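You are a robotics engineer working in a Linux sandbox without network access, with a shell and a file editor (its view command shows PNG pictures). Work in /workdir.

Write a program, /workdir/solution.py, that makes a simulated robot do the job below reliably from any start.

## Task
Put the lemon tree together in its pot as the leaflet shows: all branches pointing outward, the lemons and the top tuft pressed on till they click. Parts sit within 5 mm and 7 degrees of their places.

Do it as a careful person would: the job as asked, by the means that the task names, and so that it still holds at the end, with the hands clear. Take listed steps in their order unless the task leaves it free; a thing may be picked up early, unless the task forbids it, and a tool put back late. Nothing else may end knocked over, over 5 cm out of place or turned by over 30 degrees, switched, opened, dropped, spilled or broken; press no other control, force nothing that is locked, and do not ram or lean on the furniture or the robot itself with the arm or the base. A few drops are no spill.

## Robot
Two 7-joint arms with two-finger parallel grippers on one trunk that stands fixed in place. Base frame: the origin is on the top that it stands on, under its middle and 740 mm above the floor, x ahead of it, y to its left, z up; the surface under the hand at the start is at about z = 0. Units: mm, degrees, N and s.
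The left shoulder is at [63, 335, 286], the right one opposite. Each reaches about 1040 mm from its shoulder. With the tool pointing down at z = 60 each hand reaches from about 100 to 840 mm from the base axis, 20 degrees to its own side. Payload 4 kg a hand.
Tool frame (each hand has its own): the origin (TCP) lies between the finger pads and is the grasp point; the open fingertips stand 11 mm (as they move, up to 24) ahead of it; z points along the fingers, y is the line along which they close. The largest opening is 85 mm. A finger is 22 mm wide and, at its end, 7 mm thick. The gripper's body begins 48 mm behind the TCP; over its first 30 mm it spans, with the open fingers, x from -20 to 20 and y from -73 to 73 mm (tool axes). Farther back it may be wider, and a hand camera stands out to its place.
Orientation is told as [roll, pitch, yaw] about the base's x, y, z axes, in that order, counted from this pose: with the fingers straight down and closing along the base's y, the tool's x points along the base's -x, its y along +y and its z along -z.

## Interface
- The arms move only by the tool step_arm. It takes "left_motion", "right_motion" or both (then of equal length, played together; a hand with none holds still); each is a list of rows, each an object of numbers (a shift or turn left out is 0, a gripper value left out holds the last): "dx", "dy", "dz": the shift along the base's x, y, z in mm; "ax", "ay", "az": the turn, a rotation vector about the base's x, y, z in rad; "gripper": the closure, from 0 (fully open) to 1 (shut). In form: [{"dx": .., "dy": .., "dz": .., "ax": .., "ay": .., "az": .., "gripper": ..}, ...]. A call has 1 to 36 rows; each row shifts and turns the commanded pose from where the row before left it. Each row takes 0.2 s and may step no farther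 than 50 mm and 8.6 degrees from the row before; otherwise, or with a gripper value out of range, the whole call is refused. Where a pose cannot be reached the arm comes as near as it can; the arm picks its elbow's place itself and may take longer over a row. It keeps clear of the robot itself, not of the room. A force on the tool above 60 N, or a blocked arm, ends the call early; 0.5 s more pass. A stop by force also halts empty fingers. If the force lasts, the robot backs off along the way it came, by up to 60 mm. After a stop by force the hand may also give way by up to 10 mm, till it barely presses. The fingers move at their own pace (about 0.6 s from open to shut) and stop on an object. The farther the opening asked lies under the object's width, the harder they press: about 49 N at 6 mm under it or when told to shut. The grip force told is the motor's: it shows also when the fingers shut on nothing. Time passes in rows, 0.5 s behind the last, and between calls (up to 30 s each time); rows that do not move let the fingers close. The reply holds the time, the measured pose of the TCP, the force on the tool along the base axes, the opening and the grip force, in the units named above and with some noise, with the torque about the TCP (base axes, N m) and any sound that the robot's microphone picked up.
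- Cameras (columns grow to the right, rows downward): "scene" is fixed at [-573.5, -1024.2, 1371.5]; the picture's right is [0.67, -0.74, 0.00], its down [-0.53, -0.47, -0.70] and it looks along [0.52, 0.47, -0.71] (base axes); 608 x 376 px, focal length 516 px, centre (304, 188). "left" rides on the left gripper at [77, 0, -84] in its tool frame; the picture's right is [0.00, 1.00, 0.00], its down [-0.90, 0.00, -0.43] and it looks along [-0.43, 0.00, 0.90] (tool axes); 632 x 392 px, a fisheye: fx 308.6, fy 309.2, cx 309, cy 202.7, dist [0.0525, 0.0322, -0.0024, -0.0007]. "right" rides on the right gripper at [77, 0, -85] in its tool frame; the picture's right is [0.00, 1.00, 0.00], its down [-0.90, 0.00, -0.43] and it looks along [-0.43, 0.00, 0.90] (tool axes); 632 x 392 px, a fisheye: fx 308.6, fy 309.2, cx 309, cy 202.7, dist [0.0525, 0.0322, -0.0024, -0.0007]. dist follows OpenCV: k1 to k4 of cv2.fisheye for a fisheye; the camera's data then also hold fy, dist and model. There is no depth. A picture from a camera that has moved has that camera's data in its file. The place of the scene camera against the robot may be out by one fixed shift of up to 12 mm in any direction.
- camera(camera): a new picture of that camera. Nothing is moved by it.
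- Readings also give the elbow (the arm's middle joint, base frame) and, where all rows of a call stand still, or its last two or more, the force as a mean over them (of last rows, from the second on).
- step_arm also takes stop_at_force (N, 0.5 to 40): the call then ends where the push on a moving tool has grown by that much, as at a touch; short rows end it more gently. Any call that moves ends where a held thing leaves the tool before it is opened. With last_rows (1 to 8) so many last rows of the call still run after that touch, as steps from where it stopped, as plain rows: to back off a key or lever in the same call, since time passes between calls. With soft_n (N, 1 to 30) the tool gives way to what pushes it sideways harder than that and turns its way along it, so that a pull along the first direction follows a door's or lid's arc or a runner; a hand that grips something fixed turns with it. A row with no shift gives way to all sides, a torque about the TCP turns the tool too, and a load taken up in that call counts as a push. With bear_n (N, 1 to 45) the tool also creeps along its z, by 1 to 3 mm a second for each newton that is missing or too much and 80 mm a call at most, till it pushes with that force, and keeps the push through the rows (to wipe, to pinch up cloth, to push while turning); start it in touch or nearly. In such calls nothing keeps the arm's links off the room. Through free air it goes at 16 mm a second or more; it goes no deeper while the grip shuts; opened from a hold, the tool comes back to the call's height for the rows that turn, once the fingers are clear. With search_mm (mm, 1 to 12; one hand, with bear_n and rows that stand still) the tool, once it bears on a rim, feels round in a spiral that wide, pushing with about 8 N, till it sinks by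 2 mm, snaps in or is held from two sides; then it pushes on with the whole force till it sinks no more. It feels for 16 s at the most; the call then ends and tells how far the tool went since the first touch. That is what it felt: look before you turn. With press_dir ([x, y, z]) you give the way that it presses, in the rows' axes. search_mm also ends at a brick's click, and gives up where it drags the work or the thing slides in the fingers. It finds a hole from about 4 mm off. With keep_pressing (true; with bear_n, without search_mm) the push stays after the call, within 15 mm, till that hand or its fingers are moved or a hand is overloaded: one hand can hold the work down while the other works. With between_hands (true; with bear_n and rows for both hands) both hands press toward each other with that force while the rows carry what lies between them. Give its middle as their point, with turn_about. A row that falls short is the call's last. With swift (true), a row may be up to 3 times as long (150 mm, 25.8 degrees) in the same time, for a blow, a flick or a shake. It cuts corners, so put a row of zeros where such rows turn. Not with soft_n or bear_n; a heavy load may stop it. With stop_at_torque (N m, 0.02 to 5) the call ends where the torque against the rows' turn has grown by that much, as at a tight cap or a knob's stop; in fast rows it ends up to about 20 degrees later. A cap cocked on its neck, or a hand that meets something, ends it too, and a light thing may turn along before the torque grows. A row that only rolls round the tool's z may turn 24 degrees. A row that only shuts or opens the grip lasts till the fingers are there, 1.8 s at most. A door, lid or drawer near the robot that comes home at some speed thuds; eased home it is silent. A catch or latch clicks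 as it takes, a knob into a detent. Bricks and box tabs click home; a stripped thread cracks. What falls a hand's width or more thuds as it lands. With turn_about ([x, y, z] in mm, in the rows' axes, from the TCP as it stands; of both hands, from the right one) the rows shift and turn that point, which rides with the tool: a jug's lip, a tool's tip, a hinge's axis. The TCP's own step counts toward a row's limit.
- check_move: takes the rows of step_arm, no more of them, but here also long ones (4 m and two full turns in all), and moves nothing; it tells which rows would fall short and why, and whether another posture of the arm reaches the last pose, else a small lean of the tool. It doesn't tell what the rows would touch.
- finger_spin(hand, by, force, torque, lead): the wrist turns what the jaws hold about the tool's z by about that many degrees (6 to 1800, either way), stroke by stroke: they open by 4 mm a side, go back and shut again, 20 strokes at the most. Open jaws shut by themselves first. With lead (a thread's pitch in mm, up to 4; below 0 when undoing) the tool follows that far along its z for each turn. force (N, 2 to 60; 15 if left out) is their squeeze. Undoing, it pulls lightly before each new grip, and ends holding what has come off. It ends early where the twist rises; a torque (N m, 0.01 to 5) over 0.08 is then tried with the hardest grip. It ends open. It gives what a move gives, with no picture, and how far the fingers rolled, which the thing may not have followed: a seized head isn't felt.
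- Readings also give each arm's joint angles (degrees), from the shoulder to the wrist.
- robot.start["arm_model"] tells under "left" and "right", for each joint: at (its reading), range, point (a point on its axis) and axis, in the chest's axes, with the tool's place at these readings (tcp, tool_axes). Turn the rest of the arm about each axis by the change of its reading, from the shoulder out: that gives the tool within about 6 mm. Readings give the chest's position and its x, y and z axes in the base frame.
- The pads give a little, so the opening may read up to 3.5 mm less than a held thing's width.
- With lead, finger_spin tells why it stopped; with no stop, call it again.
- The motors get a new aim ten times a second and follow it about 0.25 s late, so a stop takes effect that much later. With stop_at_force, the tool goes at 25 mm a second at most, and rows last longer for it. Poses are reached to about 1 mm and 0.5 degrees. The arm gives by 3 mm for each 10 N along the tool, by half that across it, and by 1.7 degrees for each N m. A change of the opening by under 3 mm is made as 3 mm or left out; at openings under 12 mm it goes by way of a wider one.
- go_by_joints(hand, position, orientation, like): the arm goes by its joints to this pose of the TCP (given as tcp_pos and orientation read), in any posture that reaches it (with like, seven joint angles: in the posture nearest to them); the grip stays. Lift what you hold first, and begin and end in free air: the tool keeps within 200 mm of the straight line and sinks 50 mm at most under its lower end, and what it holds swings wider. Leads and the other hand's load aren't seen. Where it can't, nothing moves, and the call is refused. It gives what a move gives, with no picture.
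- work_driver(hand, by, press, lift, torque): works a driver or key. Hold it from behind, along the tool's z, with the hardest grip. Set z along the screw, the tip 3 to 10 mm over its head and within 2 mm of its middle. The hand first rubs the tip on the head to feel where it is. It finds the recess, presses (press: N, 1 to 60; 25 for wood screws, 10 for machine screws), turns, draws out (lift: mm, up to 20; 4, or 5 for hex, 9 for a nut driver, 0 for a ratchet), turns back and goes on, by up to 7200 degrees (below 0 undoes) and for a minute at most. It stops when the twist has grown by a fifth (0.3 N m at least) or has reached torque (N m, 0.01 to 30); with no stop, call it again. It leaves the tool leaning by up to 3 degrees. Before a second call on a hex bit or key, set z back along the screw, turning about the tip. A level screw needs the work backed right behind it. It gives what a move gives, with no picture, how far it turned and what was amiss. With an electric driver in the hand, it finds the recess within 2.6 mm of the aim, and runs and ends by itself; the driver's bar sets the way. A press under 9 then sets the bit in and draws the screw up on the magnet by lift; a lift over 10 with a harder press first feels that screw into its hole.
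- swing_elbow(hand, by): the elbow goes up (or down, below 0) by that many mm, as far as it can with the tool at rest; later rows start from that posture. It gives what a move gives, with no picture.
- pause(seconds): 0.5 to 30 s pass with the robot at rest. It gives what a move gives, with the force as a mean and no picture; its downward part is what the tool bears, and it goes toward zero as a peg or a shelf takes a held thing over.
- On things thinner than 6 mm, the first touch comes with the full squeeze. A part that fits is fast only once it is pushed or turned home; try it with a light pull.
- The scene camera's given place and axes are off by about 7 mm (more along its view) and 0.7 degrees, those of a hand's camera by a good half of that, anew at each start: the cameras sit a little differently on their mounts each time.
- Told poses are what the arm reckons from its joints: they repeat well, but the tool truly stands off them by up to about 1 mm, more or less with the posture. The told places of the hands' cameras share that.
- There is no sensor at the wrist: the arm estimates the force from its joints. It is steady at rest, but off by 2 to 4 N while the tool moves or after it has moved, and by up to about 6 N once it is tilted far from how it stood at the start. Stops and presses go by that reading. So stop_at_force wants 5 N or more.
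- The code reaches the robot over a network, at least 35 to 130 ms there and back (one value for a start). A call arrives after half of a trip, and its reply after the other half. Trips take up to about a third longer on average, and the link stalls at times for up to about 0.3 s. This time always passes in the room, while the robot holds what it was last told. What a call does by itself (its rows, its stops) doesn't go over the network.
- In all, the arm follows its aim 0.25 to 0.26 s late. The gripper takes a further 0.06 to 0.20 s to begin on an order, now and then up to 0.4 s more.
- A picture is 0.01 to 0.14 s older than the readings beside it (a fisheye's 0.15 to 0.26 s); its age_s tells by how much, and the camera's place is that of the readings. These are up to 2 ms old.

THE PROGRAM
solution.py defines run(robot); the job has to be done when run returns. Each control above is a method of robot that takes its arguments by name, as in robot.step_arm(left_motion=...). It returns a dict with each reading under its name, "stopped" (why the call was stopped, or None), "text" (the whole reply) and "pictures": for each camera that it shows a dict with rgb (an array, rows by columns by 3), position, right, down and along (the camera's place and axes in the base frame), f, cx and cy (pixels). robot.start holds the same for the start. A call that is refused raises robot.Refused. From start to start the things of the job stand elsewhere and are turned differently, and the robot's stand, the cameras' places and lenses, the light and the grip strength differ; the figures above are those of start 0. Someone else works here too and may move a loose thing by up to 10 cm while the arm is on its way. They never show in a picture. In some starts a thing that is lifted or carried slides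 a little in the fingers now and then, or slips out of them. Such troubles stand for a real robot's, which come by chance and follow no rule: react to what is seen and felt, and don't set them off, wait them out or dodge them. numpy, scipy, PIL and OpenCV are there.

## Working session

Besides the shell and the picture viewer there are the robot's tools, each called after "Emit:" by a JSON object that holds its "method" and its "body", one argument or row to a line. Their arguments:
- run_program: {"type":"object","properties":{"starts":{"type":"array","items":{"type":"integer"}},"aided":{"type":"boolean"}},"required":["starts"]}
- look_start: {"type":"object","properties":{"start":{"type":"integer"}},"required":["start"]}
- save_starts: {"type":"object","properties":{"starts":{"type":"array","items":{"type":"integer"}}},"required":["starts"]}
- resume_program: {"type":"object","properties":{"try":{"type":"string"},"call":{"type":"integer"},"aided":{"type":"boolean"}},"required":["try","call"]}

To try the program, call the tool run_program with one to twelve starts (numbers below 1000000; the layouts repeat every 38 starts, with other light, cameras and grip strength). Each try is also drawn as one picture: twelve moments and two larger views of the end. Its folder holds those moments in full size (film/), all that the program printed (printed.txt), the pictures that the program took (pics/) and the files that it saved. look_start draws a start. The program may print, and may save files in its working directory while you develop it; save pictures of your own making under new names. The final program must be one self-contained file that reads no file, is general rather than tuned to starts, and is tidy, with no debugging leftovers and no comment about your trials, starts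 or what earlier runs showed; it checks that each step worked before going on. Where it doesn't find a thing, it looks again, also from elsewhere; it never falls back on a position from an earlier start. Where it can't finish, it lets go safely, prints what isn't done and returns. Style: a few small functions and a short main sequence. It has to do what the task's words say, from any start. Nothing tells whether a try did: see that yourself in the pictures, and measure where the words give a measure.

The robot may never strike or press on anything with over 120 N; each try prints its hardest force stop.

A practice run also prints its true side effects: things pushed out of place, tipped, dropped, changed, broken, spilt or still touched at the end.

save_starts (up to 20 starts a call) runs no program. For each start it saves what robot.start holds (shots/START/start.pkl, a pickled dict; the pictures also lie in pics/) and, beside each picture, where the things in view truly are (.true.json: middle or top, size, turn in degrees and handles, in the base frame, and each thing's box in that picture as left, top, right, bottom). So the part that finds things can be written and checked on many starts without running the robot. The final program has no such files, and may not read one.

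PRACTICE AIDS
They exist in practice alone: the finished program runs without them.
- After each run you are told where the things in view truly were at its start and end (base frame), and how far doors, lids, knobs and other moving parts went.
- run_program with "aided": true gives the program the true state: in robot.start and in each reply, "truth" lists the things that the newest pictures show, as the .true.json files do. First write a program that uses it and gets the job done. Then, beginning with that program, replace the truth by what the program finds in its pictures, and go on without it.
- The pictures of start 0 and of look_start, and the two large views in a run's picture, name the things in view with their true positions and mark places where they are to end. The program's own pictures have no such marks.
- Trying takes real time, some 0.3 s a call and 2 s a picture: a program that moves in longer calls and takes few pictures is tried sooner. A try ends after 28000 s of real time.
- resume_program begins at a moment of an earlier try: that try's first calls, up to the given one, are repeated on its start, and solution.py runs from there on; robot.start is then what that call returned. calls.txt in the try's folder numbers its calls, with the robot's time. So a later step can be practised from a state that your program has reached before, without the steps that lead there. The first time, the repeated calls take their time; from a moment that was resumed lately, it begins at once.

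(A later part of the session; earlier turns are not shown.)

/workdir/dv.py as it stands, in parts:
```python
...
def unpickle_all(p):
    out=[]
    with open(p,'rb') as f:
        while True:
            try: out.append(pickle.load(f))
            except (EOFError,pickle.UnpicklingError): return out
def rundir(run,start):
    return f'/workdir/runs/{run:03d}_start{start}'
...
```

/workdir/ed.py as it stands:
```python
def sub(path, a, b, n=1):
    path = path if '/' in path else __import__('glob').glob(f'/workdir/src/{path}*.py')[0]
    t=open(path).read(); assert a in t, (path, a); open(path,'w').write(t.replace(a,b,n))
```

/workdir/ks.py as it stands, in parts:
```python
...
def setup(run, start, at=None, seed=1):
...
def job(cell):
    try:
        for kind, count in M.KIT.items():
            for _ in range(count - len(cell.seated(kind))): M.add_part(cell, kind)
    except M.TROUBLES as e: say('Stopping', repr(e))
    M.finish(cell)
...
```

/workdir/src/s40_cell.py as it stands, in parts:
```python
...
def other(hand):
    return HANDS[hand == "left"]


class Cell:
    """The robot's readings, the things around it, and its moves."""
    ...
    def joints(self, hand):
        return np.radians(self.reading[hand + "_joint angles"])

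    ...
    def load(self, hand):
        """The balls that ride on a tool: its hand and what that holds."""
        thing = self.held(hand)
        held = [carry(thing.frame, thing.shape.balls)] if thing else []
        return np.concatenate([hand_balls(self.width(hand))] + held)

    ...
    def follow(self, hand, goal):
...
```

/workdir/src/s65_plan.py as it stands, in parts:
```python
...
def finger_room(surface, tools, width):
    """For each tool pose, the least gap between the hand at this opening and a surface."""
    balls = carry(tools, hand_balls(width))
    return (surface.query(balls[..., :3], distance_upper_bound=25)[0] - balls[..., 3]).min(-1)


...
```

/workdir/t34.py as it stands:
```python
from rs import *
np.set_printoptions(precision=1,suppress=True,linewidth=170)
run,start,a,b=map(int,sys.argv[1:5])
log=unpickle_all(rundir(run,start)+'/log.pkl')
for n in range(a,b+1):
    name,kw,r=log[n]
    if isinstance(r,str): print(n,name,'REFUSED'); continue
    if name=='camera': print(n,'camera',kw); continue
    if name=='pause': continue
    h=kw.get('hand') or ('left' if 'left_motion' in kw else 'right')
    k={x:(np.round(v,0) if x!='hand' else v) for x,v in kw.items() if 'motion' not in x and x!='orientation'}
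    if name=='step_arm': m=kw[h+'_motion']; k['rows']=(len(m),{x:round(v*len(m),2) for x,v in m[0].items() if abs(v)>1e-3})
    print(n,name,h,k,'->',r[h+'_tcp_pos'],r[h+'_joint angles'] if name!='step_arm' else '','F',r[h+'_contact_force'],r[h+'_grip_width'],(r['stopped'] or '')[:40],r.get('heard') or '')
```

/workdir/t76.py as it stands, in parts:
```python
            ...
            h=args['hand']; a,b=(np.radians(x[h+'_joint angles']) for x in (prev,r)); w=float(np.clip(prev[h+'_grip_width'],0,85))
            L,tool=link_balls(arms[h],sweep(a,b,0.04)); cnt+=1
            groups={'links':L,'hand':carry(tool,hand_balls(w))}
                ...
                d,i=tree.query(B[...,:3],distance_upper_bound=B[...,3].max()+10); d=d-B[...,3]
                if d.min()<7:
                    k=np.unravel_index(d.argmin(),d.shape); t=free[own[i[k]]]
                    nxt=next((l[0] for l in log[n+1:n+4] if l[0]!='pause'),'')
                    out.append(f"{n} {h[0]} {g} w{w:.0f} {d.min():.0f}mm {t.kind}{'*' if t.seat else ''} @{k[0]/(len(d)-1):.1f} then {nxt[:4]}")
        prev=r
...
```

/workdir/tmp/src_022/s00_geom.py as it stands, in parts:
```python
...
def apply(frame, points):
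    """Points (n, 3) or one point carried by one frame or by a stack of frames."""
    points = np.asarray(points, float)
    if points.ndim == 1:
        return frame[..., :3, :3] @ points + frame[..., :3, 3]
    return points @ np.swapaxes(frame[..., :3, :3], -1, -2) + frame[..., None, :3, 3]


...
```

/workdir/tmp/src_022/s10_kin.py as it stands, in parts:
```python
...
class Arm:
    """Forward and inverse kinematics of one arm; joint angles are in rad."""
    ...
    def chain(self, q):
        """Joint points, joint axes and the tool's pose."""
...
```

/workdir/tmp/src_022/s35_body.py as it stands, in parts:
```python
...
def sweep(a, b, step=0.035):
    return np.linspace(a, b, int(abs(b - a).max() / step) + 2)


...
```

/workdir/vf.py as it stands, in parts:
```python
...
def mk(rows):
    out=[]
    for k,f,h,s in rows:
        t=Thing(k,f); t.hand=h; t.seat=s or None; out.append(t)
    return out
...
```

View /workdir/v/a.png

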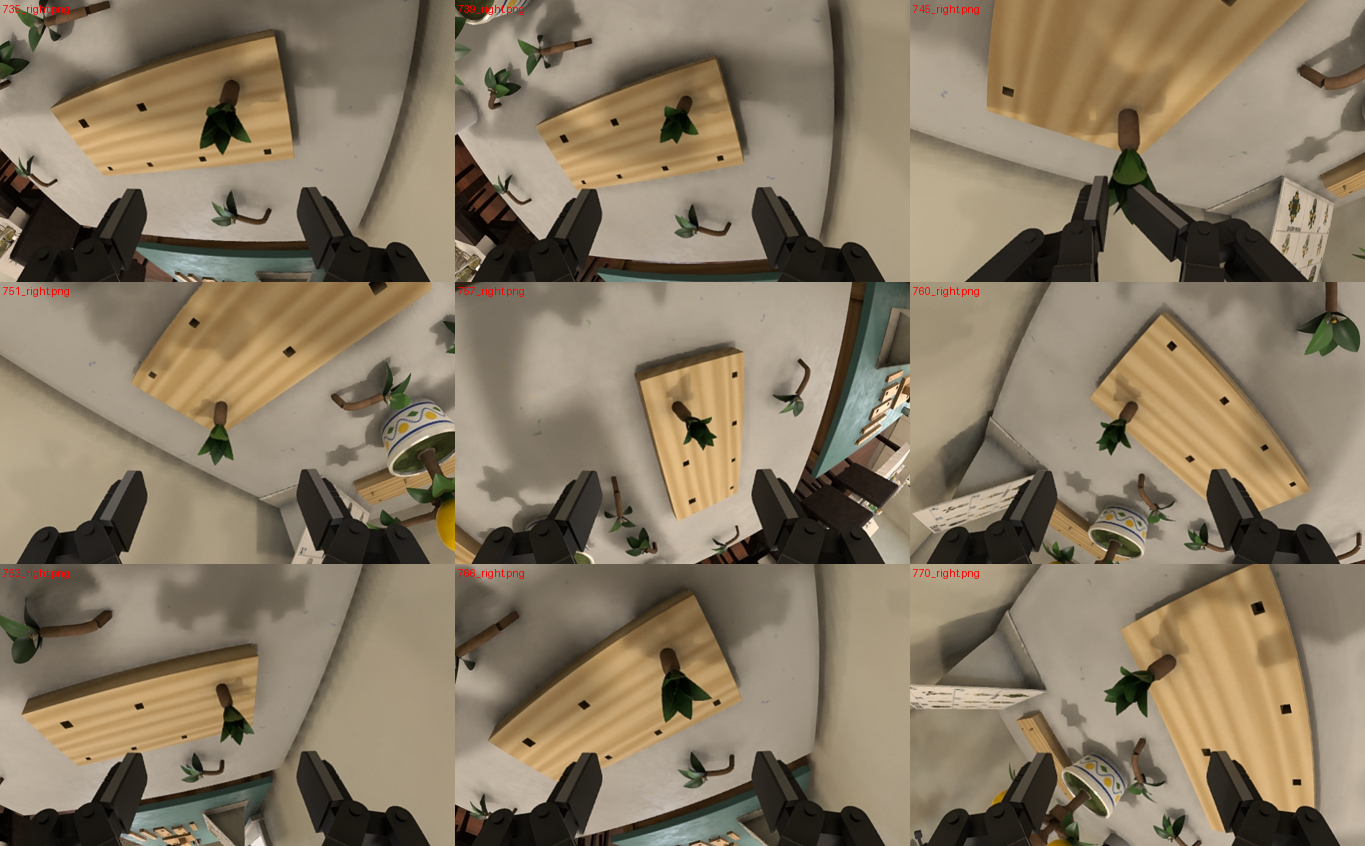

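```bash
cd /workdir && export OMP_NUM_THREADS=1 OPENBLAS_NUM_THREADS=1; sed -e 's/sweep(a,b,0.04)/sweep(a,b,0.005)/' -e 's/if d.min()<7:/if d.min()<6 and np.diff(np.r_[a,b].reshape(2,7),axis=0).any():/' -e 's/@{k\[0\]\/(len(d)-1):.1f}/@{k[0]\/(len(d)-1):.2f} ends {d[0].min():.0f},{d[-1].min():.0f}/' t76.py > t84.py; timeout 570 python3 t84.py 13:6 13:47 13:48 13:12 13:52 13:15 13:92 13:17 13:56 13:19 24:31 24:33 | sed 's/inf/-/g; s/ then step//g; s/ then came//g'; cat tmp/out1.txt
```

```text
13:6 257 ['665 r hand w32 5mm tuft @0.97 ends -,5']
13:47 216 ['658 r hand w32 4mm tuft @1.00 ends -,4']
13:48 224 ['672 l hand w32 3mm tuft @0.90 ends -,7']
13:12 230 ['673 r hand w32 4mm tuft @1.00 ends -,4']
13:52 212 ['664 r hand w32 3mm tuft @1.00 ends 43,3']
13:15 227 []
13:92 256 ['682 r hand w32 3mm tuft @1.00 ends -,3', '1019 r hand w22 3mm sprig* @1.00 ends -,3']
13:17 230 ['648 l hand w32 4mm tuft @0.96 ends -,7']
13:56 259 ['708 l hand w32 6mm tuft @0.89 ends -,6', '1009 r hand w6 6mm branch* @0.00 ends 6,- then go_b']
13:19 236 ['996 r hand w22 -5mm sprig* @0.94 ends -,-5']
24:31 233 ['665 r hand w58 6mm thin trunk* @0.09 ends 40,- then go_b', '673 r hand w31 4mm tuft @0.91 ends -,7']
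24:33 265 ['682 r hand w32 6mm tuft @1.00 ends -,6']
['24', '31', 'seed=1', 'v=0'] t=1014 c=267 The tree is put together.
['24', '37', 'seed=2', 'v=0'] t=1063 c=277 slid 43.0 16.0 to [252. 273.] room 25.0 | The tree is put together.
['24', '31', 'seed=2', 'v=0'] t=1006 c=274 The tree is put together.
['24', '37', '205', '310', '35', 'v=0'] t=1024 c=299 slid 43.0 24.0 to [248. 310.] room 15.0 | NO OBSERVER lemon | no clear way for the right arm. | The tree is put together.
['24', '37', '200', '260', '60', 'v=0'] t=1084 c=286 slid 43.0 16.0 to [243. 260.] room 22.0 | no room to park the left arm. x4 | -- put down sprig | -- search table | The tree is put together.
['24', '37', '200', '200', '0', 'v=0'] t=1120 c=345 no clear way for the right arm. | slid 43.0 16.0 to [216. 160.] room 53.0 | -- put down sprig | no clear way for the right arm. | The tree is put together.
AssertionError: overlap with rack
```

```bash
cd /workdir && export OMP_NUM_THREADS=1 OPENBLAS_NUM_THREADS=1; cat > t85.py <<'EOF'
from rs import *
np.set_printoptions(precision=1,suppress=True,linewidth=170)
with open(rundir(24,33)+'/log.pkl','rb') as f: first=pickle.load(f)[2]
arm=Arm(first['arm_model']['left'],first['chest position'])
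S=[s for s in unpickle_all(rundir(24,33)+'/shots.pkl') if s['n']<684][-1]
tuft=[t for t in mk(S['things']) if t.kind=='tuft'][0]; print(tuft.frame[:3,3],np.degrees(np.arctan2(tuft.frame[1,0],tuft.frame[0,0])))
a=np.radians([42.6,16.3,16.7,87.6,23.1,75,88.8]); mid=np.radians([23.1,-12.7,32.6,90.9,6.8,99.7,100.1]); b=2*a-mid
print('goal if 683 was the half way', np.degrees(b), arm.chain(b)[2][:3,3])
surf=cKDTree(apply(tuft.frame,tuft.shape.points))
for step in (0.035,0.004):
    T=arm.chain(sweep(mid,b,step))[2]; g=finger_room(surf,T,31.8); print(step,'mm/step',np.linalg.norm(T[-1,:3,3]-T[-2,:3,3]).round(1),g[-(5 if step>.01 else 36):])
EOF
python3 t85.py; python3 t34.py 24 31 662 666 | cut -c1-260
```

```text
[490.3 -98.8  29.9] 89.91079953678853
goal if 683 was the half way [62.1 45.3  0.8 84.3 39.4 50.3 77.5] [ 468.1 -104.5  114.6]
0.035 mm/step 32.7 [inf inf inf 2.2 2.5]
0.004 mm/step 3.8 [ inf  inf  inf  inf  inf  inf  inf  inf  inf  inf  inf  inf  inf  inf  inf  inf  inf  inf 19.6 16.  12.4  9.   5.8  3.3  2.3  1.6  2.1  2.4 -0.9 -3.  -2.5 -2.9 -0.9
  1.4  2.7  2.5]
662 go_by_joints left {'hand': 'left', 'position': array([506., -23., 180.]), 'like': array([ 29.,  40.,   0.,  75., -20.,  65., -53.])} -> [506.3, -23.7, 180.0] [28.7, 40.2, 0.0, 74.8, -19.5, 65.4, -53.0] F [0.0, 0.0, -1.9] 85.3  
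664 camera {'camera': 'left'}
665 go_by_joints right {'hand': 'right', 'position': array([ 393., -172.,  391.]), 'like': array([55., 10.,  3., 90., 33., 92., 78.])} -> [393.3, -172.3, 391.2] [52.6, 10.1, 0.0, 90.2, 33.4, 91.7, 77.7] F [-0.2, 0.8, 0.7] 58.3  
666 go_by_joints right {'hand': 'right', 'position': array([ 287., -418.,  442.]), 'like': array([ 23., -13.,  32.,  91.,   7., 100., 100.])} -> [286.3, -418.4, 441.6] [23.4, -12.7, 33.0, 90.8, 6.9, 99.9, 99.9] F [-0.1, -0.1, 0.7] 58.3  
```

```bash
cd /workdir && export OMP_NUM_THREADS=1 OPENBLAS_NUM_THREADS=1; cat > tmp/p4.py <<'EOF'
from ed import sub
sub('s35', "def sweep(a, b, step=0.035):\n    return np.linspace(a, b, int(abs(b - a).max() / step) + 2)", "def sweep(a, b):\n    return np.linspace(a, b, int(abs(b - a).max() / 0.004) + 2)")
sub('s35', '''max(-1)).min(-1))
        for k in range(1, len(way), 6):''', '''max(-1)).min(-1))
        # The less room is asked for, the closer the checks follow each other.
        checks = np.r_[0, np.flatnonzero(np.diff(np.cumsum(3 / np.maximum(need, 3)).astype(int), append=-1))]
        way, need = way[checks], need[checks]
        for k in range(1, len(way), 6):''')
sub('s40', "sweep(self.joints(hand), start, 0.01)", "sweep(self.joints(hand), start)")
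EOF
PYTHONPATH=. python3 tmp/p4.py; sleep 420; cat tmp/out1.txt | tail -5
```

```text
['24', '37', '200', '200', '0', 'v=0'] t=1120 c=345 no clear way for the right arm. | slid 43.0 16.0 to [216. 160.] room 53.0 | -- put down sprig | no clear way for the right arm. | The tree is put together.
AssertionError: overlap with rack
['24', '31', '200', '240', '10', 'v=0'] t=1101 c=346 slid 43.0 24.0 to [240. 224.] room 35.0 | no room to park the left arm. x6 | -- put down sprig | -- search table | The tree is put together.
['24', '31', '200', '100', '30', 'v=0'] t=972 c=257 no room to park the left arm. | The tree is put together.
AssertionError: overlap with rack
```

```bash
cd /workdir && export OMP_NUM_THREADS=1 OPENBLAS_NUM_THREADS=1; cat > t86.py <<'EOF'
"""collects the states in which parking or routing fails"""
import ks, sys, pickle, numpy as np, copy
M=ks.M; ks.VERBOSE=2
nums=[int(a) for a in sys.argv[1:]]; tag='_'.join(sys.argv[1:]); n=[0]
def dump(cell,what,**k):
    T=cell.things; rows=[(t.kind,t.frame,t.hand,bool(t.seat)) for t in T]
    with open('tmp/dead.pkl','ab') as f: pickle.dump(dict(tag=tag,what=what,rows=rows,reading={a:b for a,b in cell.reading.items() if a not in('pictures','truth')},corner=cell.corner,run=nums[:2],**k),f)
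park=M.Cell.park; follow=M.Cell.follow
def p(cell,hand,later=()):
    try: return park(cell,hand,later)
    except M.NoWay: dump(cell,'park',hand=hand,later=np.array(later)); raise
def f(cell,hand,goal):
    try: return follow(cell,hand,goal)
    except M.NoWay: dump(cell,'follow',hand=hand,goal=goal,caller=sys._getframe(2).f_code.co_name); raise
M.Cell.park=p; M.Cell.follow=f
ks.job(ks.setup(nums[0],nums[1],np.array(nums[2:5]),1))
EOF
rm -f tmp/dead.pkl; (timeout 560 python3 t86.py 24 31 200 240 10 > tmp/o1.txt 2>&1 &) ; timeout 560 python3 t86.py 24 37 200 260 60 > tmp/o2.txt 2>&1; cut -c1-110 tmp/o1.txt tmp/o2.txt | grep -v "mount \(branch\|lemon\|thi\)"; tail -3 tmp/out1.txt
```

```text
[t=97 c=16] slid 43.0 24.0 to [240. 224.] room 35.0
[t=691 c=153] -- mount tuft right cost 0.1 tilt 30 at -56
[t=691 c=153] Trying again: no room to park the left arm.
[t=691 c=153] -- mount tuft right cost 0.1 tilt 30 at -26
[t=750 c=173] -- mount sprig left cost 0.1 tilt 4 at -101
[t=803 c=191] -- mount sprig left cost 0.5 tilt 16 at -11
[t=875 c=245] -- pass left
[t=898 c=246] -- mount sprig right cost 0.0 tilt 16 at 169
[t=898 c=246] Trying again: no room to park the left arm.
[t=898 c=246] -- mount sprig right cost 3.0 tilt 16 at 169
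[t=898 c=246] Trying again: no room to park the left arm.
[t=898 c=246] -- mount sprig right cost 6.0 tilt 16 at 169
[t=898 c=246] Trying again: no room to park the left arm.
[t=898 c=250] -- mount sprig right cost 9.0 tilt 16 at 169
[t=898 c=250] Trying again: no room to park the left arm.
[t=898 c=253] -- mount sprig right cost 12.0 tilt 16 at 169
[t=898 c=253] Trying again: no room to park the left arm.
[t=898 c=253] -- put down sprig
[t=911 c=254] -- search table
[t=942 c=262] -- mount sprig right cost 0.0 tilt 16 at 169
[t=1005 c=305] -- pass left
[t=1028 c=308] -- pass right
[t=1051 c=308] -- mount sprig left cost 1.1 tilt 16 at 79
[t=1086 c=312] The tree is put together.
[t=87 c=18] slid 43.0 16.0 to [243. 260.] room 22.0
[t=661 c=147] -- mount tuft right cost 0.1 tilt 30 at 74
[t=728 c=165] -- mount sprig left cost 0.0 tilt 16 at -91
[t=787 c=195] -- mount sprig right cost 0.1 tilt 4 at -1
[t=879 c=231] -- mount sprig left cost 1.4 tilt 15 at 89
[t=947 c=270] -- pass left
[t=962 c=271] -- mount sprig right cost 0.0 tilt 11 at 179
[t=962 c=271] Trying again: no room to park the left arm.
[t=962 c=271] -- mount sprig right cost 3.0 tilt 11 at 179
[t=962 c=271] Trying again: no room to park the left arm.
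[t=962 c=271] -- mount sprig right cost 6.0 tilt 11 at 179
[t=962 c=272] Trying again: no room to park the left arm.
[t=962 c=274] -- mount sprig right cost 9.0 tilt 11 at 179
[t=962 c=274] Trying again: no room to park the left arm.
[t=962 c=276] -- pass right
[t=993 c=277] -- put down sprig
[t=1015 c=278] -- search table
[t=1054 c=286] -- pass left
[t=1075 c=287] -- mount sprig right cost 0.0 tilt 16 at 179
[t=1118 c=312] The tree is put together.
AssertionError: overlap with rack
['13', '12', '200', '-200', '45', 'v=0'] t=1095 c=247 slid 43.0 16.0 to [ 230. -170.] room 55.0 | The tree is put together.
['13', '12', 'seed=1', 'v=0'] t=934 c=259 The tree is put together.
```

```bash
cd /workdir && ls && cat /tmp/bash_jobs.1000/88d65737e010/stdout | tail -40; wc -l src/*.py; ps aux | grep python | head
```

```text
build.py
dv.py
e1.py
e2.py
e3.py
ed.py
exp
g1.py
g2.py
g3.py
g4.py
g5.py
g6.py
g7.py
g8.py
g9.py
geo.py
ks.py
mont.py
mount0.pkl
nt.sh
p.py
pics
rs.py
runs
shots
showlog.py
sim.py
solution.py
src
start0
t1.py
t10.py
t11.py
t12.py
t13.py
t14.py
t15.py
t16.py
t2.py
t20.py
t21.py
t22.py
t23.py
t24.py
t25.py
t3.py
t30.py
t31.py
t32.py
t33.py
t34.py
t35.py
t36.py
t37.py
t38.py
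t39.py
t4.py
t40.py
t41.py
t42.py
t43.py
t44.py
t45.py
t46.py
t47.py
t48.py
t49.py
t5.py
t50.py
t51.py
t52.py
t53.py
t54.py
t55.py
t56.py
t57.py
t58.py
t59.py
t6.py
t60.py
t61.py
t62.py
t63.py
t64.py
t65.py
t66.py
t67.py
t68.py
t69.py
t7.py
t70.py
t71.py
t72.py
t73.py
t74.py
t75.py
t76.py
t77.py
t78.py
t79.py
t8.py
t80.py
t81.py
t82.py
t83.py
t84.py
t85.py
t86.py
t9.py
tmp
v
vf.py
['24', '31', 'seed=1', 'v=0'] t=1014 c=267 The tree is put together.
['24', '37', 'seed=2', 'v=0'] t=1063 c=277 slid 43.0 16.0 to [252. 273.] room 25.0 | The tree is put together.
['24', '31', 'seed=2', 'v=0'] t=1006 c=274 The tree is put together.
['24', '37', '205', '310', '35', 'v=0'] t=1024 c=299 slid 43.0 24.0 to [248. 310.] room 15.0 | NO OBSERVER lemon | no clear way for the right arm. | The tree is put together.
['24', '37', '200', '260', '60', 'v=0'] t=1084 c=286 slid 43.0 16.0 to [243. 260.] room 22.0 | no room to park the left arm. x4 | -- put down sprig | -- search table | The tree is put together.
['24', '37', '200', '200', '0', 'v=0'] t=1120 c=345 no clear way for the right arm. | slid 43.0 16.0 to [216. 160.] room 53.0 | -- put down sprig | no clear way for the right arm. | The tree is put together.
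AssertionError: overlap with rack
['24', '31', '200', '240', '10', 'v=0'] t=1101 c=346 slid 43.0 24.0 to [240. 224.] room 35.0 | no room to park the left arm. x6 | -- put down sprig | -- search table | The tree is put together.
['24', '31', '200', '100', '30', 'v=0'] t=972 c=257 no room to park the left arm. | The tree is put together.
AssertionError: overlap with rack
['13', '12', '200', '-200', '45', 'v=0'] t=1095 c=247 slid 43.0 16.0 to [ 230. -170.] room 55.0 | The tree is put together.
['13', '12', 'seed=1', 'v=0'] t=934 c=259 The tree is put together.
    94 src/s00_geom.py
    74 src/s10_kin.py
   137 src/s15_shape.py
    66 src/s20_view.py
   153 src/s25_fit.py
    91 src/s30_parts.py
   218 src/s35_body.py
   198 src/s40_cell.py
    44 src/s45_colour.py
   220 src/s55_find.py
   145 src/s60_look.py
   334 src/s65_plan.py
   192 src/s70_act.py
   145 src/s75_mount.py
    96 src/s80_search.py
    58 src/s85_room.py
   141 src/s90_main.py
  2406 total
agent    13943  0.0  0.0   4320  2644 ?        S    10:27   0:00 grep python
```

```bash
cd /workdir && cat src/s40_cell.py
```

```text
from s35_body import *


# ---------------------------------------------------------------- the robot and what it knows

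def squeeze(kind):
    """What the pads do to a part, in the tool frame: a sprig is soft and gives by a quarter."""
    return np.diag([1, 0.75 if kind == "sprig" else 1, 1, 1])


class Thing:
    """A part or fixture. Its frame is in the base frame or, while it is held, in that hand's tool frame."""

    def __init__(self, kind, frame, pinned=False):
        self.kind, self.frame, self.shape = kind, frame, SHAPES[kind]
        self.hand, self.seat, self.pinned, self.clicked, self.lost = None, None, pinned, False, False
        self.lay, self.tries, self.takes = frame, 0, []

    def placed(self, tools):
        return tools[self.hand] @ self.frame if self.hand else self.frame

    def shown(self, tools):
        """Its frame in the base frame, with what a grip does to its form."""
        return tools[self.hand] @ squeeze(self.kind) @ self.frame if self.hand else self.frame

    def foot(self):
        """The frame of the end that goes into its seat, likewise."""
        frame = squeeze(self.kind) @ self.frame if self.hand else self.frame
        return frame_from(frame[:3, 2], frame[:3, 1], frame[:3, 3])

    def middle(self):
        return apply(self.frame, self.shape.points.mean(0))


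def other(hand):
    return HANDS[hand == "left"]


class Cell:
    """The robot's readings, the things around it, and its moves."""

    def __init__(self, robot):
        self.robot, self.reading, self.rng = robot, robot.start, np.random.default_rng(1)
        self.arms = {hand: Arm(robot.start["arm_model"][hand], robot.start["chest position"]) for hand in HANDS}
        self.posts = np.concatenate([POLE] + [column_balls(arm) for arm in self.arms.values()])
        self.mounts, self.whites, self.ahead = {hand: np.eye(4) for hand in HANDS}, {}, {hand: [] for hand in HANDS}
        self.things, self.tried, self.corner = [], [], np.array([720, 690.0])

    def call(self, control, **arguments):
        try:
            self.reading = getattr(self.robot, control)(**arguments)
        except self.robot.Refused as refusal:
            raise NoWay(f"{control} was refused: {refusal}") from None
        for hand in filter(self.held, HANDS):
            self.held(hand).clicked |= "snap" in str(self.reading.get("heard"))
            if self.width(hand) < 3:
                part = self.let_go(hand)
                part.lost = True
                raise Setback(f"the {part.kind} slipped out")
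        return self.reading["stopped"]

    def let_go(self, hand):
        part = self.held(hand)
        part.frame, part.hand = part.placed(self.tools()), None
        return part

    def tool(self, hand):
        rot = Rotation.from_euler("xyz", self.reading[hand + "_orientation"], degrees=True).as_matrix()
        return pose(rot @ DOWN, self.reading[hand + "_tcp_pos"])

    def tools(self):
        return {hand: self.tool(hand) for hand in HANDS}

    def joints(self, hand):
        return np.radians(self.reading[hand + "_joint angles"])

    def width(self, hand):
        return float(np.clip(self.reading[hand + "_grip_width"], 0, 85))

    def force(self, hand):
        return np.array(self.reading[hand + "_contact_force"])

    def all(self, kind):
        return [thing for thing in self.things if thing.kind == kind]

    def seated(self, *kinds):
        return [thing for thing in self.things if thing.kind in kinds and thing.seat]

    def loose(self, *kinds):
        return [thing for thing in self.things if thing.kind in kinds and not (thing.seat or thing.hand)]

    def held(self, hand):
        return next((thing for thing in self.things if thing.hand == hand), None)

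    def free_hands(self):
        return [hand for hand in HANDS if not self.held(hand)]

    def load(self, hand):
        """The balls that ride on a tool: its hand and what that holds."""
        thing = self.held(hand)
        held = [carry(thing.frame, thing.shape.balls)] if thing else []
        return np.concatenate([hand_balls(self.width(hand))] + held)

    def body(self, hand, q=None):
        links, tool = link_balls(self.arms[hand], self.joints(hand) if q is None else q)
        return np.concatenate([links, carry(tool, self.load(hand))], -2)

    def space(self, hand, without=(), alone=False, later=()):
        """What this hand's arm has to keep clear of: with the other arm as it is and will later be, or alone."""
        points = [apply(thing.frame, thing.shape.points)
                  for thing in self.things if not thing.hand and thing not in without]
        balls = [self.posts] + ([] if alone else [self.body(other(hand), q) for q in (None, *later)])
        return Space(np.concatenate(points), np.concatenate(balls), self.corner)

    def snap(self, hand):
        self.call("pause", seconds=0.5)
        picture = self.robot.camera(camera=hand)["pictures"][hand]
        body = robot_balls(self.arms, {h: (self.joints(h), self.width(h)) for h in HANDS})
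        return Shot(picture, hand, self.tools(), body, self.mounts)

    def rows(self, hand, rows, **options):
        return self.call("step_arm", **{hand + "_motion": rows}, **options)

    def glide(self, hand, target, pace=30.0, **options):
        """Moves the tool straight to the target, at this many mm a row; tells why it stopped, if it did."""
        step, twist = gap(self.tool(hand), target)
        count = int(np.clip(np.ceil(max(np.linalg.norm(step) / pace, np.degrees(np.linalg.norm(twist)) / 6)), 1, 36))
        row = dict(zip(("dx", "dy", "dz", "ax", "ay", "az"), (np.r_[step, twist] / count).tolist()))
        return self.rows(hand, [row] * count, **options)

    def settle(self, hand, target, pace, **options):
        """Glides to the target, and once more for what is left, as a stretched arm lags."""
        stop = self.glide(hand, target, pace, **options)
        if stop or sum(apart(self.tool(hand), target)) < 1.5:
            return stop
        self.call("pause", seconds=0.5)
        return self.glide(hand, target, 2, **options)

    def grip(self, hand, width):
        self.rows(hand, [{"gripper": float(np.clip(1 - width / 85, 0, 1))}])

    def travel(self, hand, postures):
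        """Takes the arm to the first of these postures on a clear way; the other arm makes room for all of them."""
        if min(ball_gap(self.body(hand, q), self.body(other(hand))) for q in postures) > ROBOT_ROOM + 5:
            with contextlib.suppress(NoWay):
                return self.follow(hand, postures[0])
        if self.held(other(hand)):
            raise NoWay(f"no clear way for the {hand} arm")
        self.park(other(hand), postures)
        self.follow(hand, postures[0])

    def follow(self, hand, goal):
        arm = self.arms[hand]
        for attempt in range(4):
            way = route(arm, self.space(hand), self.load(hand), self.joints(hand), goal, self.rng, attempt == 0)
            if way is None:
                break
            with contextlib.suppress(NoWay):
                for a, b in zip(way, way[1:]):
                    for q in legs(arm, a, b):
                        self.swing(hand, q)
                return
        raise NoWay(f"no clear way for the {hand} arm")

    def swing(self, hand, q, splits=2):
        """One move by the joints, made in halves if the arm refuses it."""
        start, tool = self.joints(hand), self.arms[hand].chain(q)[2]
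        angles = Rotation.from_matrix(tool[:3, :3] @ DOWN).as_euler("xyz", degrees=True)
        try:
            stop = self.call("go_by_joints", hand=hand, position=tool[:3, 3].tolist(), orientation=angles.tolist(),
                             like=np.degrees(q).tolist())
        except NoWay:
            if not splits:
                raise
            self.swing(hand, (start + q) / 2, splits - 1)
            return self.swing(hand, q, splits - 1)
        if stop or apart(self.tool(hand), tool)[0] > 6 or np.linalg.norm(self.force(hand)) > 11:
            self.back_off(hand, start)
            raise Setback(f"the {hand} arm was held up: {stop or 'it met something'}")
        if abs(self.joints(hand) - q).max() > 0.5:
            raise NoWay(f"the {hand} arm took another posture")

    def back_off(self, hand, start):
        """Takes the tool a little way back toward the posture that it came from, so that it drags nothing along."""
        way = self.arms[hand].chain(sweep(self.joints(hand), start))[2]
        self.glide(hand, way[sum(apart(way[0], way)) < 70][-1], 8)

    def park(self, hand, later=()):
        """Draws the arm back, high over its own side of the table and clear of the other's later postures."""
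        arm, space, load = self.arms[hand], self.space(hand, later=later), self.load(hand)
        for x, y in ((280, 420), (60, 600), (-220, 420), (380, 200)):
            tools = shift([x, SIDES[hand] * y, 440]) @ turn(Z, np.arange(0, 360, 30)) @ pose(DOWN)
            q, cost = posture_costs(arm, tools, self.joints(hand))
            q = q.reshape(-1, 7)[lowest(cost, 40)]
            for posture in q[space.arm_gap(arm, q, load) > 30][:1] if len(q) else ():
                with contextlib.suppress(NoWay):
                    return self.follow(hand, posture)
        raise NoWay(f"no room to park the {hand} arm")
```

```bash
cd /workdir && cat src/s35_body.py src/s10_kin.py
```

```text
from s30_parts import *


# ---------------------------------------------------------------- the robot's body, as balls (x, y, z, radius)

CAMERA = frame_from([-0.431, 0, 0.902], [-0.902, 0, -0.431], [77, 0, -84.5])


def chain_of_balls(a, b, radius, count, offsets=((0, 0, 0),)):
    centres = (np.linspace(a, b, count)[:, None] + np.array(offsets)).reshape(-1, 3)
    return np.c_[centres, np.full(len(centres), radius)]


def knuckle_angle(width):
    return np.arccos((width / 2 - 4.9) / 57.15)


def finger_tip(width):
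    """How far the fingertips stand ahead of the TCP at this opening."""
    return 57.15 * np.sin(knuckle_angle(width)) - 32


def finger_balls(width):
    tip, side, crank = finger_tip(width), width / 2, knuckle_angle(width) - np.radians(56)
    pivot = np.array([0, side + 7.8, tip - 45.3])
    elbow, lever = pivot + (0, 18, -5.5), (0, 30.6 + 31.8 * np.cos(crank), 31.8 * np.sin(crank) - 83.4)
    finger = np.concatenate([
        chain_of_balls((0, side + 3.5, tip - 3.2), (0, side + 3.5, tip - 34), 3.6, 7,
                       np.outer([-7.7, -2.6, 2.6, 7.7], X)),
        chain_of_balls((0, side + 7.5, tip - 11), (0, side + 7.5, tip - 38), 5.5, 5, np.outer([-4, 4], X)),
        chain_of_balls(pivot, elbow, 7.5, 3, np.outer([-7, 7], X)),
        chain_of_balls(elbow, lever, 8, 6, np.outer([-7, 7], X)),
        chain_of_balls(pivot, (0, 12.7, -77.4), 7, 7, np.outer([-13, 0, 13], X))])
    return np.r_[finger, finger * [1, -1, 1, 1]]


PALM = np.concatenate([
    chain_of_balls((0, -11, -64), (0, 11, -64), 16, 2), chain_of_balls((0, -42, -84), (0, 42, -84), 15, 5),
    np.c_[ring(26, 8) - 112 * Z, np.full(8, 14)], chain_of_balls((0, 0, -135), (0, 0, -195), 41, 3),
    chain_of_balls((-42, 0, -94), (-42, 0, -108), 21, 2), chain_of_balls((58, -28, -152), (58, 28, -152), 21, 3),
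    chain_of_balls((45, 0, -118), (62, 0, -110), 9, 2), [[81, 0, -97, 21]]])
POLE = np.concatenate([chain_of_balls((-70, 0, 60), (0, 0, 50), 48, 3),
                       chain_of_balls((15, 0, 110), (65, 0, 120), 35, 3),
                       chain_of_balls((0, 0, 140), (-184, 0, 741), 30, 18),
                       chain_of_balls((-184, 0, 760), (-110, 0, 850), 60, 3)])


def hand_balls(width):
    return np.r_[finger_balls(width), PALM]


# An empty hand at any opening: the open one and the room that its fingers sweep.
EMPTY_HAND = np.r_[hand_balls(85), chain_of_balls((0, -36, 10), (0, 36, 10), 15, 7, np.outer([0, -20, -40], Z))]


def carry(frame, balls):
    centres = apply(frame, balls[:, :3])
    return np.concatenate([centres, np.broadcast_to(balls[:, 3:], centres.shape[:-1] + (1,))], -1)


def link_balls(arm, q):
    """Balls along the upper arm (6), the forearm (6) and the wrist (2)."""
    points, _, tool = arm.chain(q)
    shoulder, elbow, wrist = (points[..., i, None, :] for i in (1, 3, 5))
    centres = np.concatenate([shoulder + np.r_[0.2, np.linspace(0.42, 1, 5)][:, None] * (elbow - shoulder),
                              elbow + np.linspace(0.17, 1, 6)[:, None] * (wrist - elbow),
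                              apply(tool, np.outer([-270, -230], Z))], -2)
    radii = np.broadcast_to(np.repeat([62.0, 54, 47], [6, 6, 2])[:, None], centres.shape[:-1] + (1,))
    return np.concatenate([centres, radii], -1), tool


def column_balls(arm):
    return chain_of_balls(arm.shoulder * [1, 1, 0.03], arm.shoulder, 53, 9)


def robot_balls(arms, states):
    """The whole robot, given each hand's joint angles and opening."""
    balls = [POLE]
    for hand, (q, width) in states.items():
        links, tool = link_balls(arms[hand], q)
        balls += [column_balls(arms[hand]), links, carry(tool, hand_balls(width))]
    return np.concatenate(balls)


def ball_gap(a, b):
    """The least gap between each set of balls in a and the balls b."""
    dist = (a[..., :3] ** 2).sum(-1)[..., None] - 2 * a[..., :3] @ np.swapaxes(b[..., :3], -1, -2)
    dist = np.sqrt(np.maximum(dist + (b[..., :3] ** 2).sum(-1)[..., None, :], 0))
    return ((dist - b[..., None, :, 3]).min(-1) - a[..., 3]).min(-1)


class Space:
    """What a moving arm has to keep clear of: the table, the walls, things and the rest of the robot."""

    def __init__(self, points, balls, corner):
        fine = balls[:, 3] < 10
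        self.tree, self.fingers = cKDTree(points, balanced_tree=False), cKDTree(balls[fine, :3])
        self.balls, self.coarse, self.corner = balls, balls[~fine], corner

    def gap(self, balls, limit=40):
        """The least gap around each set of balls, up to the limit."""
        if balls[..., 0].size > 20000:
            return np.concatenate([self.gap(half, limit) for half in np.array_split(balls, 2)])
        centres, radii = balls[..., :3], balls[..., 3]
        heights, from_walls = centres[..., 2], self.corner - centres[..., :2]
        free = np.minimum.reduce([heights + 1.5, from_walls.min(-1),
                                  np.maximum(heights - 300, (OWN_ROOM - from_walls).min(-1))])
        for group, bound in ((radii <= 16, 16), (radii > 16, 62)):
            for tree, room in ((self.tree, 0), (self.fingers, ROBOT_ROOM + 7)):
                near = tree.query(centres[group], distance_upper_bound=bound + limit + room)[0]
                free[group] = np.minimum(free[group], near - room)
        return np.minimum((free - radii).min(-1), np.minimum(ball_gap(balls, self.coarse) - ROBOT_ROOM, limit))

    def link_gap(self, arm, q, limit=40):
        return self.gap(link_balls(arm, q)[0][..., 1:, :], limit)

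    def arm_gap(self, arm, q, load, limit=40):
        """The least gap around an arm in these postures, with these balls riding on its tool."""
        links, tool = link_balls(arm, q)
        riding = carry(tool, load)
        around = self.gap(np.concatenate([links[..., 1:, :], riding], -2), limit)
        return np.minimum(around, ball_gap(riding, links[..., :6, :]))


ROBOT_ROOM = 12
# Farther from the walls than this, the arms keep high, over whatever may stand beside the table.
OWN_ROOM = (1120, 1750)


# ---------------------------------------------------------------- choosing postures and ways

SWIVELS = np.arange(-75, 76, 15)


def lowest(costs, count=None):
    """The indices of the lowest finite costs, in their order."""
    return np.argsort(costs, None)[:np.isfinite(costs).sum()][:count]


def posture_costs(arm, tools, q_now=None, laziness=1):
    """The postures that about reach these tool poses, and what each costs (inf if it is of no use)."""
    q = arm.postures(tools, SWIVELS)
    degrees = np.degrees(np.nan_to_num(q))
    room = np.minimum(arm.margin(q), np.minimum(abs(degrees[..., 5]), degrees[..., 3] - 10))
    cost = (np.tile(SWIVELS, 4) / 45) ** 2 + (np.maximum(0, 25 - room) / 8) ** 2 + 2.0 * (degrees[..., 1] < -25)
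    cost += 1.5 * (degrees[..., 5] < 0)
    if q_now is not None:
        cost += laziness * abs(degrees - np.degrees(q_now)).max(-1) / 50 + 1.5 * (degrees[..., 5] * q_now[5] < 0)
    return q, np.where(room > 8, cost, np.inf)


def clear_posture(arm, space, tools, q_now=None, laziness=1):
    """Postures along a short row of tool poses that keep the links clear, and their cost; or None."""
    q, cost = (v[0] for v in posture_costs(arm, tools[:1], q_now, laziness))
    order = lowest(cost, 10)
    if not len(order):
        return None
    rows, good = [q[order]], np.ones(len(order), bool)
    for tool in tools:
        row, miss = arm.polish(rows[-1], tool, 4)
        good &= (miss < 0.5) & (arm.margin(row) > 5) & (abs(row[:, 5]) > 0.1) & (row[:, 3] > 0.25)
        good &= space.link_gap(arm, row, 20) > 12
        rows.append(row)
    return (np.array(rows[1:])[:, np.argmax(good)], cost[order][np.argmax(good)]) if good.any() else None


def sweep(a, b):
    return np.linspace(a, b, int(abs(b - a).max() / 0.004) + 2)


def route(arm, space, load, start, end, rng, direct=True):
    """Postures from start to end with clear, straight ways between them, grown at random from both; or None."""
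    ends = np.array([start, end])
    end_gaps = space.arm_gap(arm, ends, load)

    def reach(a, b):
        """The last posture from a to b that leaves room, which may be less near the ends."""
        way = sweep(a, b)
        need = np.minimum(25, (end_gaps - 2 + 50 * abs(way[:, None] - ends).max(-1)).min(-1))
        # The less room is asked for, the closer the checks follow each other.
        checks = np.r_[0, np.flatnonzero(np.diff(np.cumsum(3 / np.maximum(need, 3)).astype(int), append=-1))]
        way, need = way[checks], need[checks]
        for k in range(1, len(way), 6):
            tight = space.arm_gap(arm, way[k:k + 6], load, 26) < need[k:k + 6]
            if tight.any():
                return way[max(0, k + np.argmax(tight) - 2)]
        return b

    def extend(tree, target):
        way = tree[np.argmin(np.linalg.norm([way[-1] - target for way in tree], axis=1))]
        last = reach(way[-1], target)
        if last is target or abs(last - way[-1]).max() > 0.05:
            tree.append(way + [last])
            return last

    def shortened(way, whole=True):
        k = next(k for k in range(len(way) - 2 + whole, 0, -1) if k == 1 or reach(way[0], way[k]) is way[k])
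        return way[:1] + (shortened(way[k:]) if way[k + 1:] else way[k:])

    if direct and reach(start, end) is end:
        return [start, end]
    trees = [[start]], [[end]]
    for count in range(1500):
        own, far = sorted(trees, key=len)[::1 if count % 4 else -1]
        target = own[rng.integers(len(own))][-1] + rng.normal(size=7) * rng.uniform(0.1, 0.4)
        last = extend(own, target) if arm.margin(target) > 10 else None
        if last is not None and extend(far, last) is last:
            return shortened(trees[0][-1] + trees[1][-1][-2::-1], direct)
    return None


def legs(arm, a, b):
    """The way from a to b, cut into pieces on which the tool keeps near its straight line."""
    places = arm.chain(np.linspace(a, b, 15))[2][:, :3, 3]
    bow = np.linalg.norm(places - np.linspace(places[0], places[-1], 15), axis=1).max()
    if bow < 130 and places[:, 2].min() > places[[0, -1], 2].min() - 25:
        return [b]
    return legs(arm, a, (a + b) / 2) + legs(arm, (a + b) / 2, b)
from s00_geom import *


# ---------------------------------------------------------------- arm kinematics

def euler_zyz(rot, sign):
    """Angles a, b, c with rot = Rz(a) Ry(b) Rz(c), where b has the given sign."""
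    return (np.arctan2(sign * rot[..., 1, 2], sign * rot[..., 0, 2]),
            sign * np.arccos(np.clip(rot[..., 2, 2], -1, 1)),
            np.arctan2(sign * rot[..., 2, 1], -sign * rot[..., 2, 0]))


class Arm:
    """Forward and inverse kinematics of one arm; joint angles are in rad."""

    def __init__(self, model, chest):
        self.limits = np.radians(model["range"])
        self.points, self.axes, back = [], [], shift(chest)
        for point, axis, at in zip(np.array(model["point"]), unit(model["axis"]), model["at"]):
            self.points.append(apply(back, point))
            self.axes.append(back[:3, :3] @ axis)
            back = back @ shift(point) @ turn(axis, -at) @ shift(-point)
        self.tool = back @ frame_from(model["tool_axes"][2], model["tool_axes"][1], model["tcp"])
        self.points, self.axes = np.array(self.points), np.array(self.axes)
        self.signs = np.sign(self.axes.sum(1))
        self.shoulder = np.r_[self.points[0, :2], self.points[1, 2]]
        self.upper, self.fore, self.hand = np.diff(np.r_[self.points[[1, 3, 5], 2], self.tool[2, 3]])

    def chain(self, q):
        """Joint points, joint axes and the tool's pose."""
        rot, pos, points, axes = np.eye(3), np.zeros(q.shape[:-1] + (3,)), [], []
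        for i, (point, axis) in enumerate(zip(self.points, self.axes)):
            cross = np.cross(np.eye(3), axis)
            angle = q[..., i, None, None]
            points.append(rot @ point + pos)
            rot = rot @ (np.eye(3) + np.sin(angle) * cross + (1 - np.cos(angle)) * (cross @ cross))
            axes.append(rot @ axis)
            pos = points[-1] - rot @ point
        return np.stack(points, -2), np.stack(axes, -2), pose(rot, pos) @ self.tool

    def polish(self, q, target, rounds=3):
        """The postures next to q that reach the targets, and how far they stay off."""
        for _ in range(rounds):
            points, axes, tool = self.chain(q)
            step, twist = gap(tool, target)
            jac = np.concatenate([np.cross(axes, tool[..., None, :3, 3] - points) / 300, axes], -1)
            miss = np.concatenate([step / 300, twist], -1)[..., None]
            q = q + (jac @ np.linalg.solve(np.swapaxes(jac, -1, -2) @ jac + 1e-4 * np.eye(6), miss))[..., 0]
        mm, degrees = apart(self.chain(q)[2], target)
        return q, mm + degrees

    def postures(self, targets, swivels=np.arange(-90, 91, 15)):
        """For n tool poses, (n, m, 7) postures that about reach them; NaN where none does."""
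        reach = (targets[:, :3, 3] - self.hand * targets[:, :3, 2] - self.shoulder)[:, None]
        length = np.linalg.norm(reach, axis=-1)
        with np.errstate(invalid="ignore"):
            bend = np.arccos((length ** 2 - self.upper ** 2 - self.fore ** 2) / (2 * self.upper * self.fore))
        rise = np.nan_to_num(np.arctan2(self.fore * np.sin(bend), self.upper + self.fore * np.cos(bend)))
        along = unit(reach)
        side = unit(np.cross(Z, along))
        angle = np.radians(swivels)[None, :, None]
        hinge = np.cos(angle) * side + np.sin(angle) * np.cross(along, side)
        limb = np.cos(rise)[..., None] * along + np.sin(rise)[..., None] * np.cross(along, hinge)
        upper = frame_from(limb, hinge)[..., :3, :3]
        fore = upper @ spin(np.nan_to_num(bend)[..., None] * Y)
        wrist = np.swapaxes(fore, -1, -2) @ (targets[:, None, :3, :3] @ self.tool[:3, :3].T)
        found = [np.stack(np.broadcast_arrays(*euler_zyz(upper, a), bend, *euler_zyz(wrist, b)), -1)
                 for a in (1, -1) for b in (1, -1)]
        return np.concatenate(found, 1) * self.signs

    def margin(self, q):
        """Degrees left to the nearest joint limit."""
        room = np.minimum(q - self.limits[:, 0], self.limits[:, 1] - q).min(-1)
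        return np.nan_to_num(np.degrees(room), nan=-99)
```

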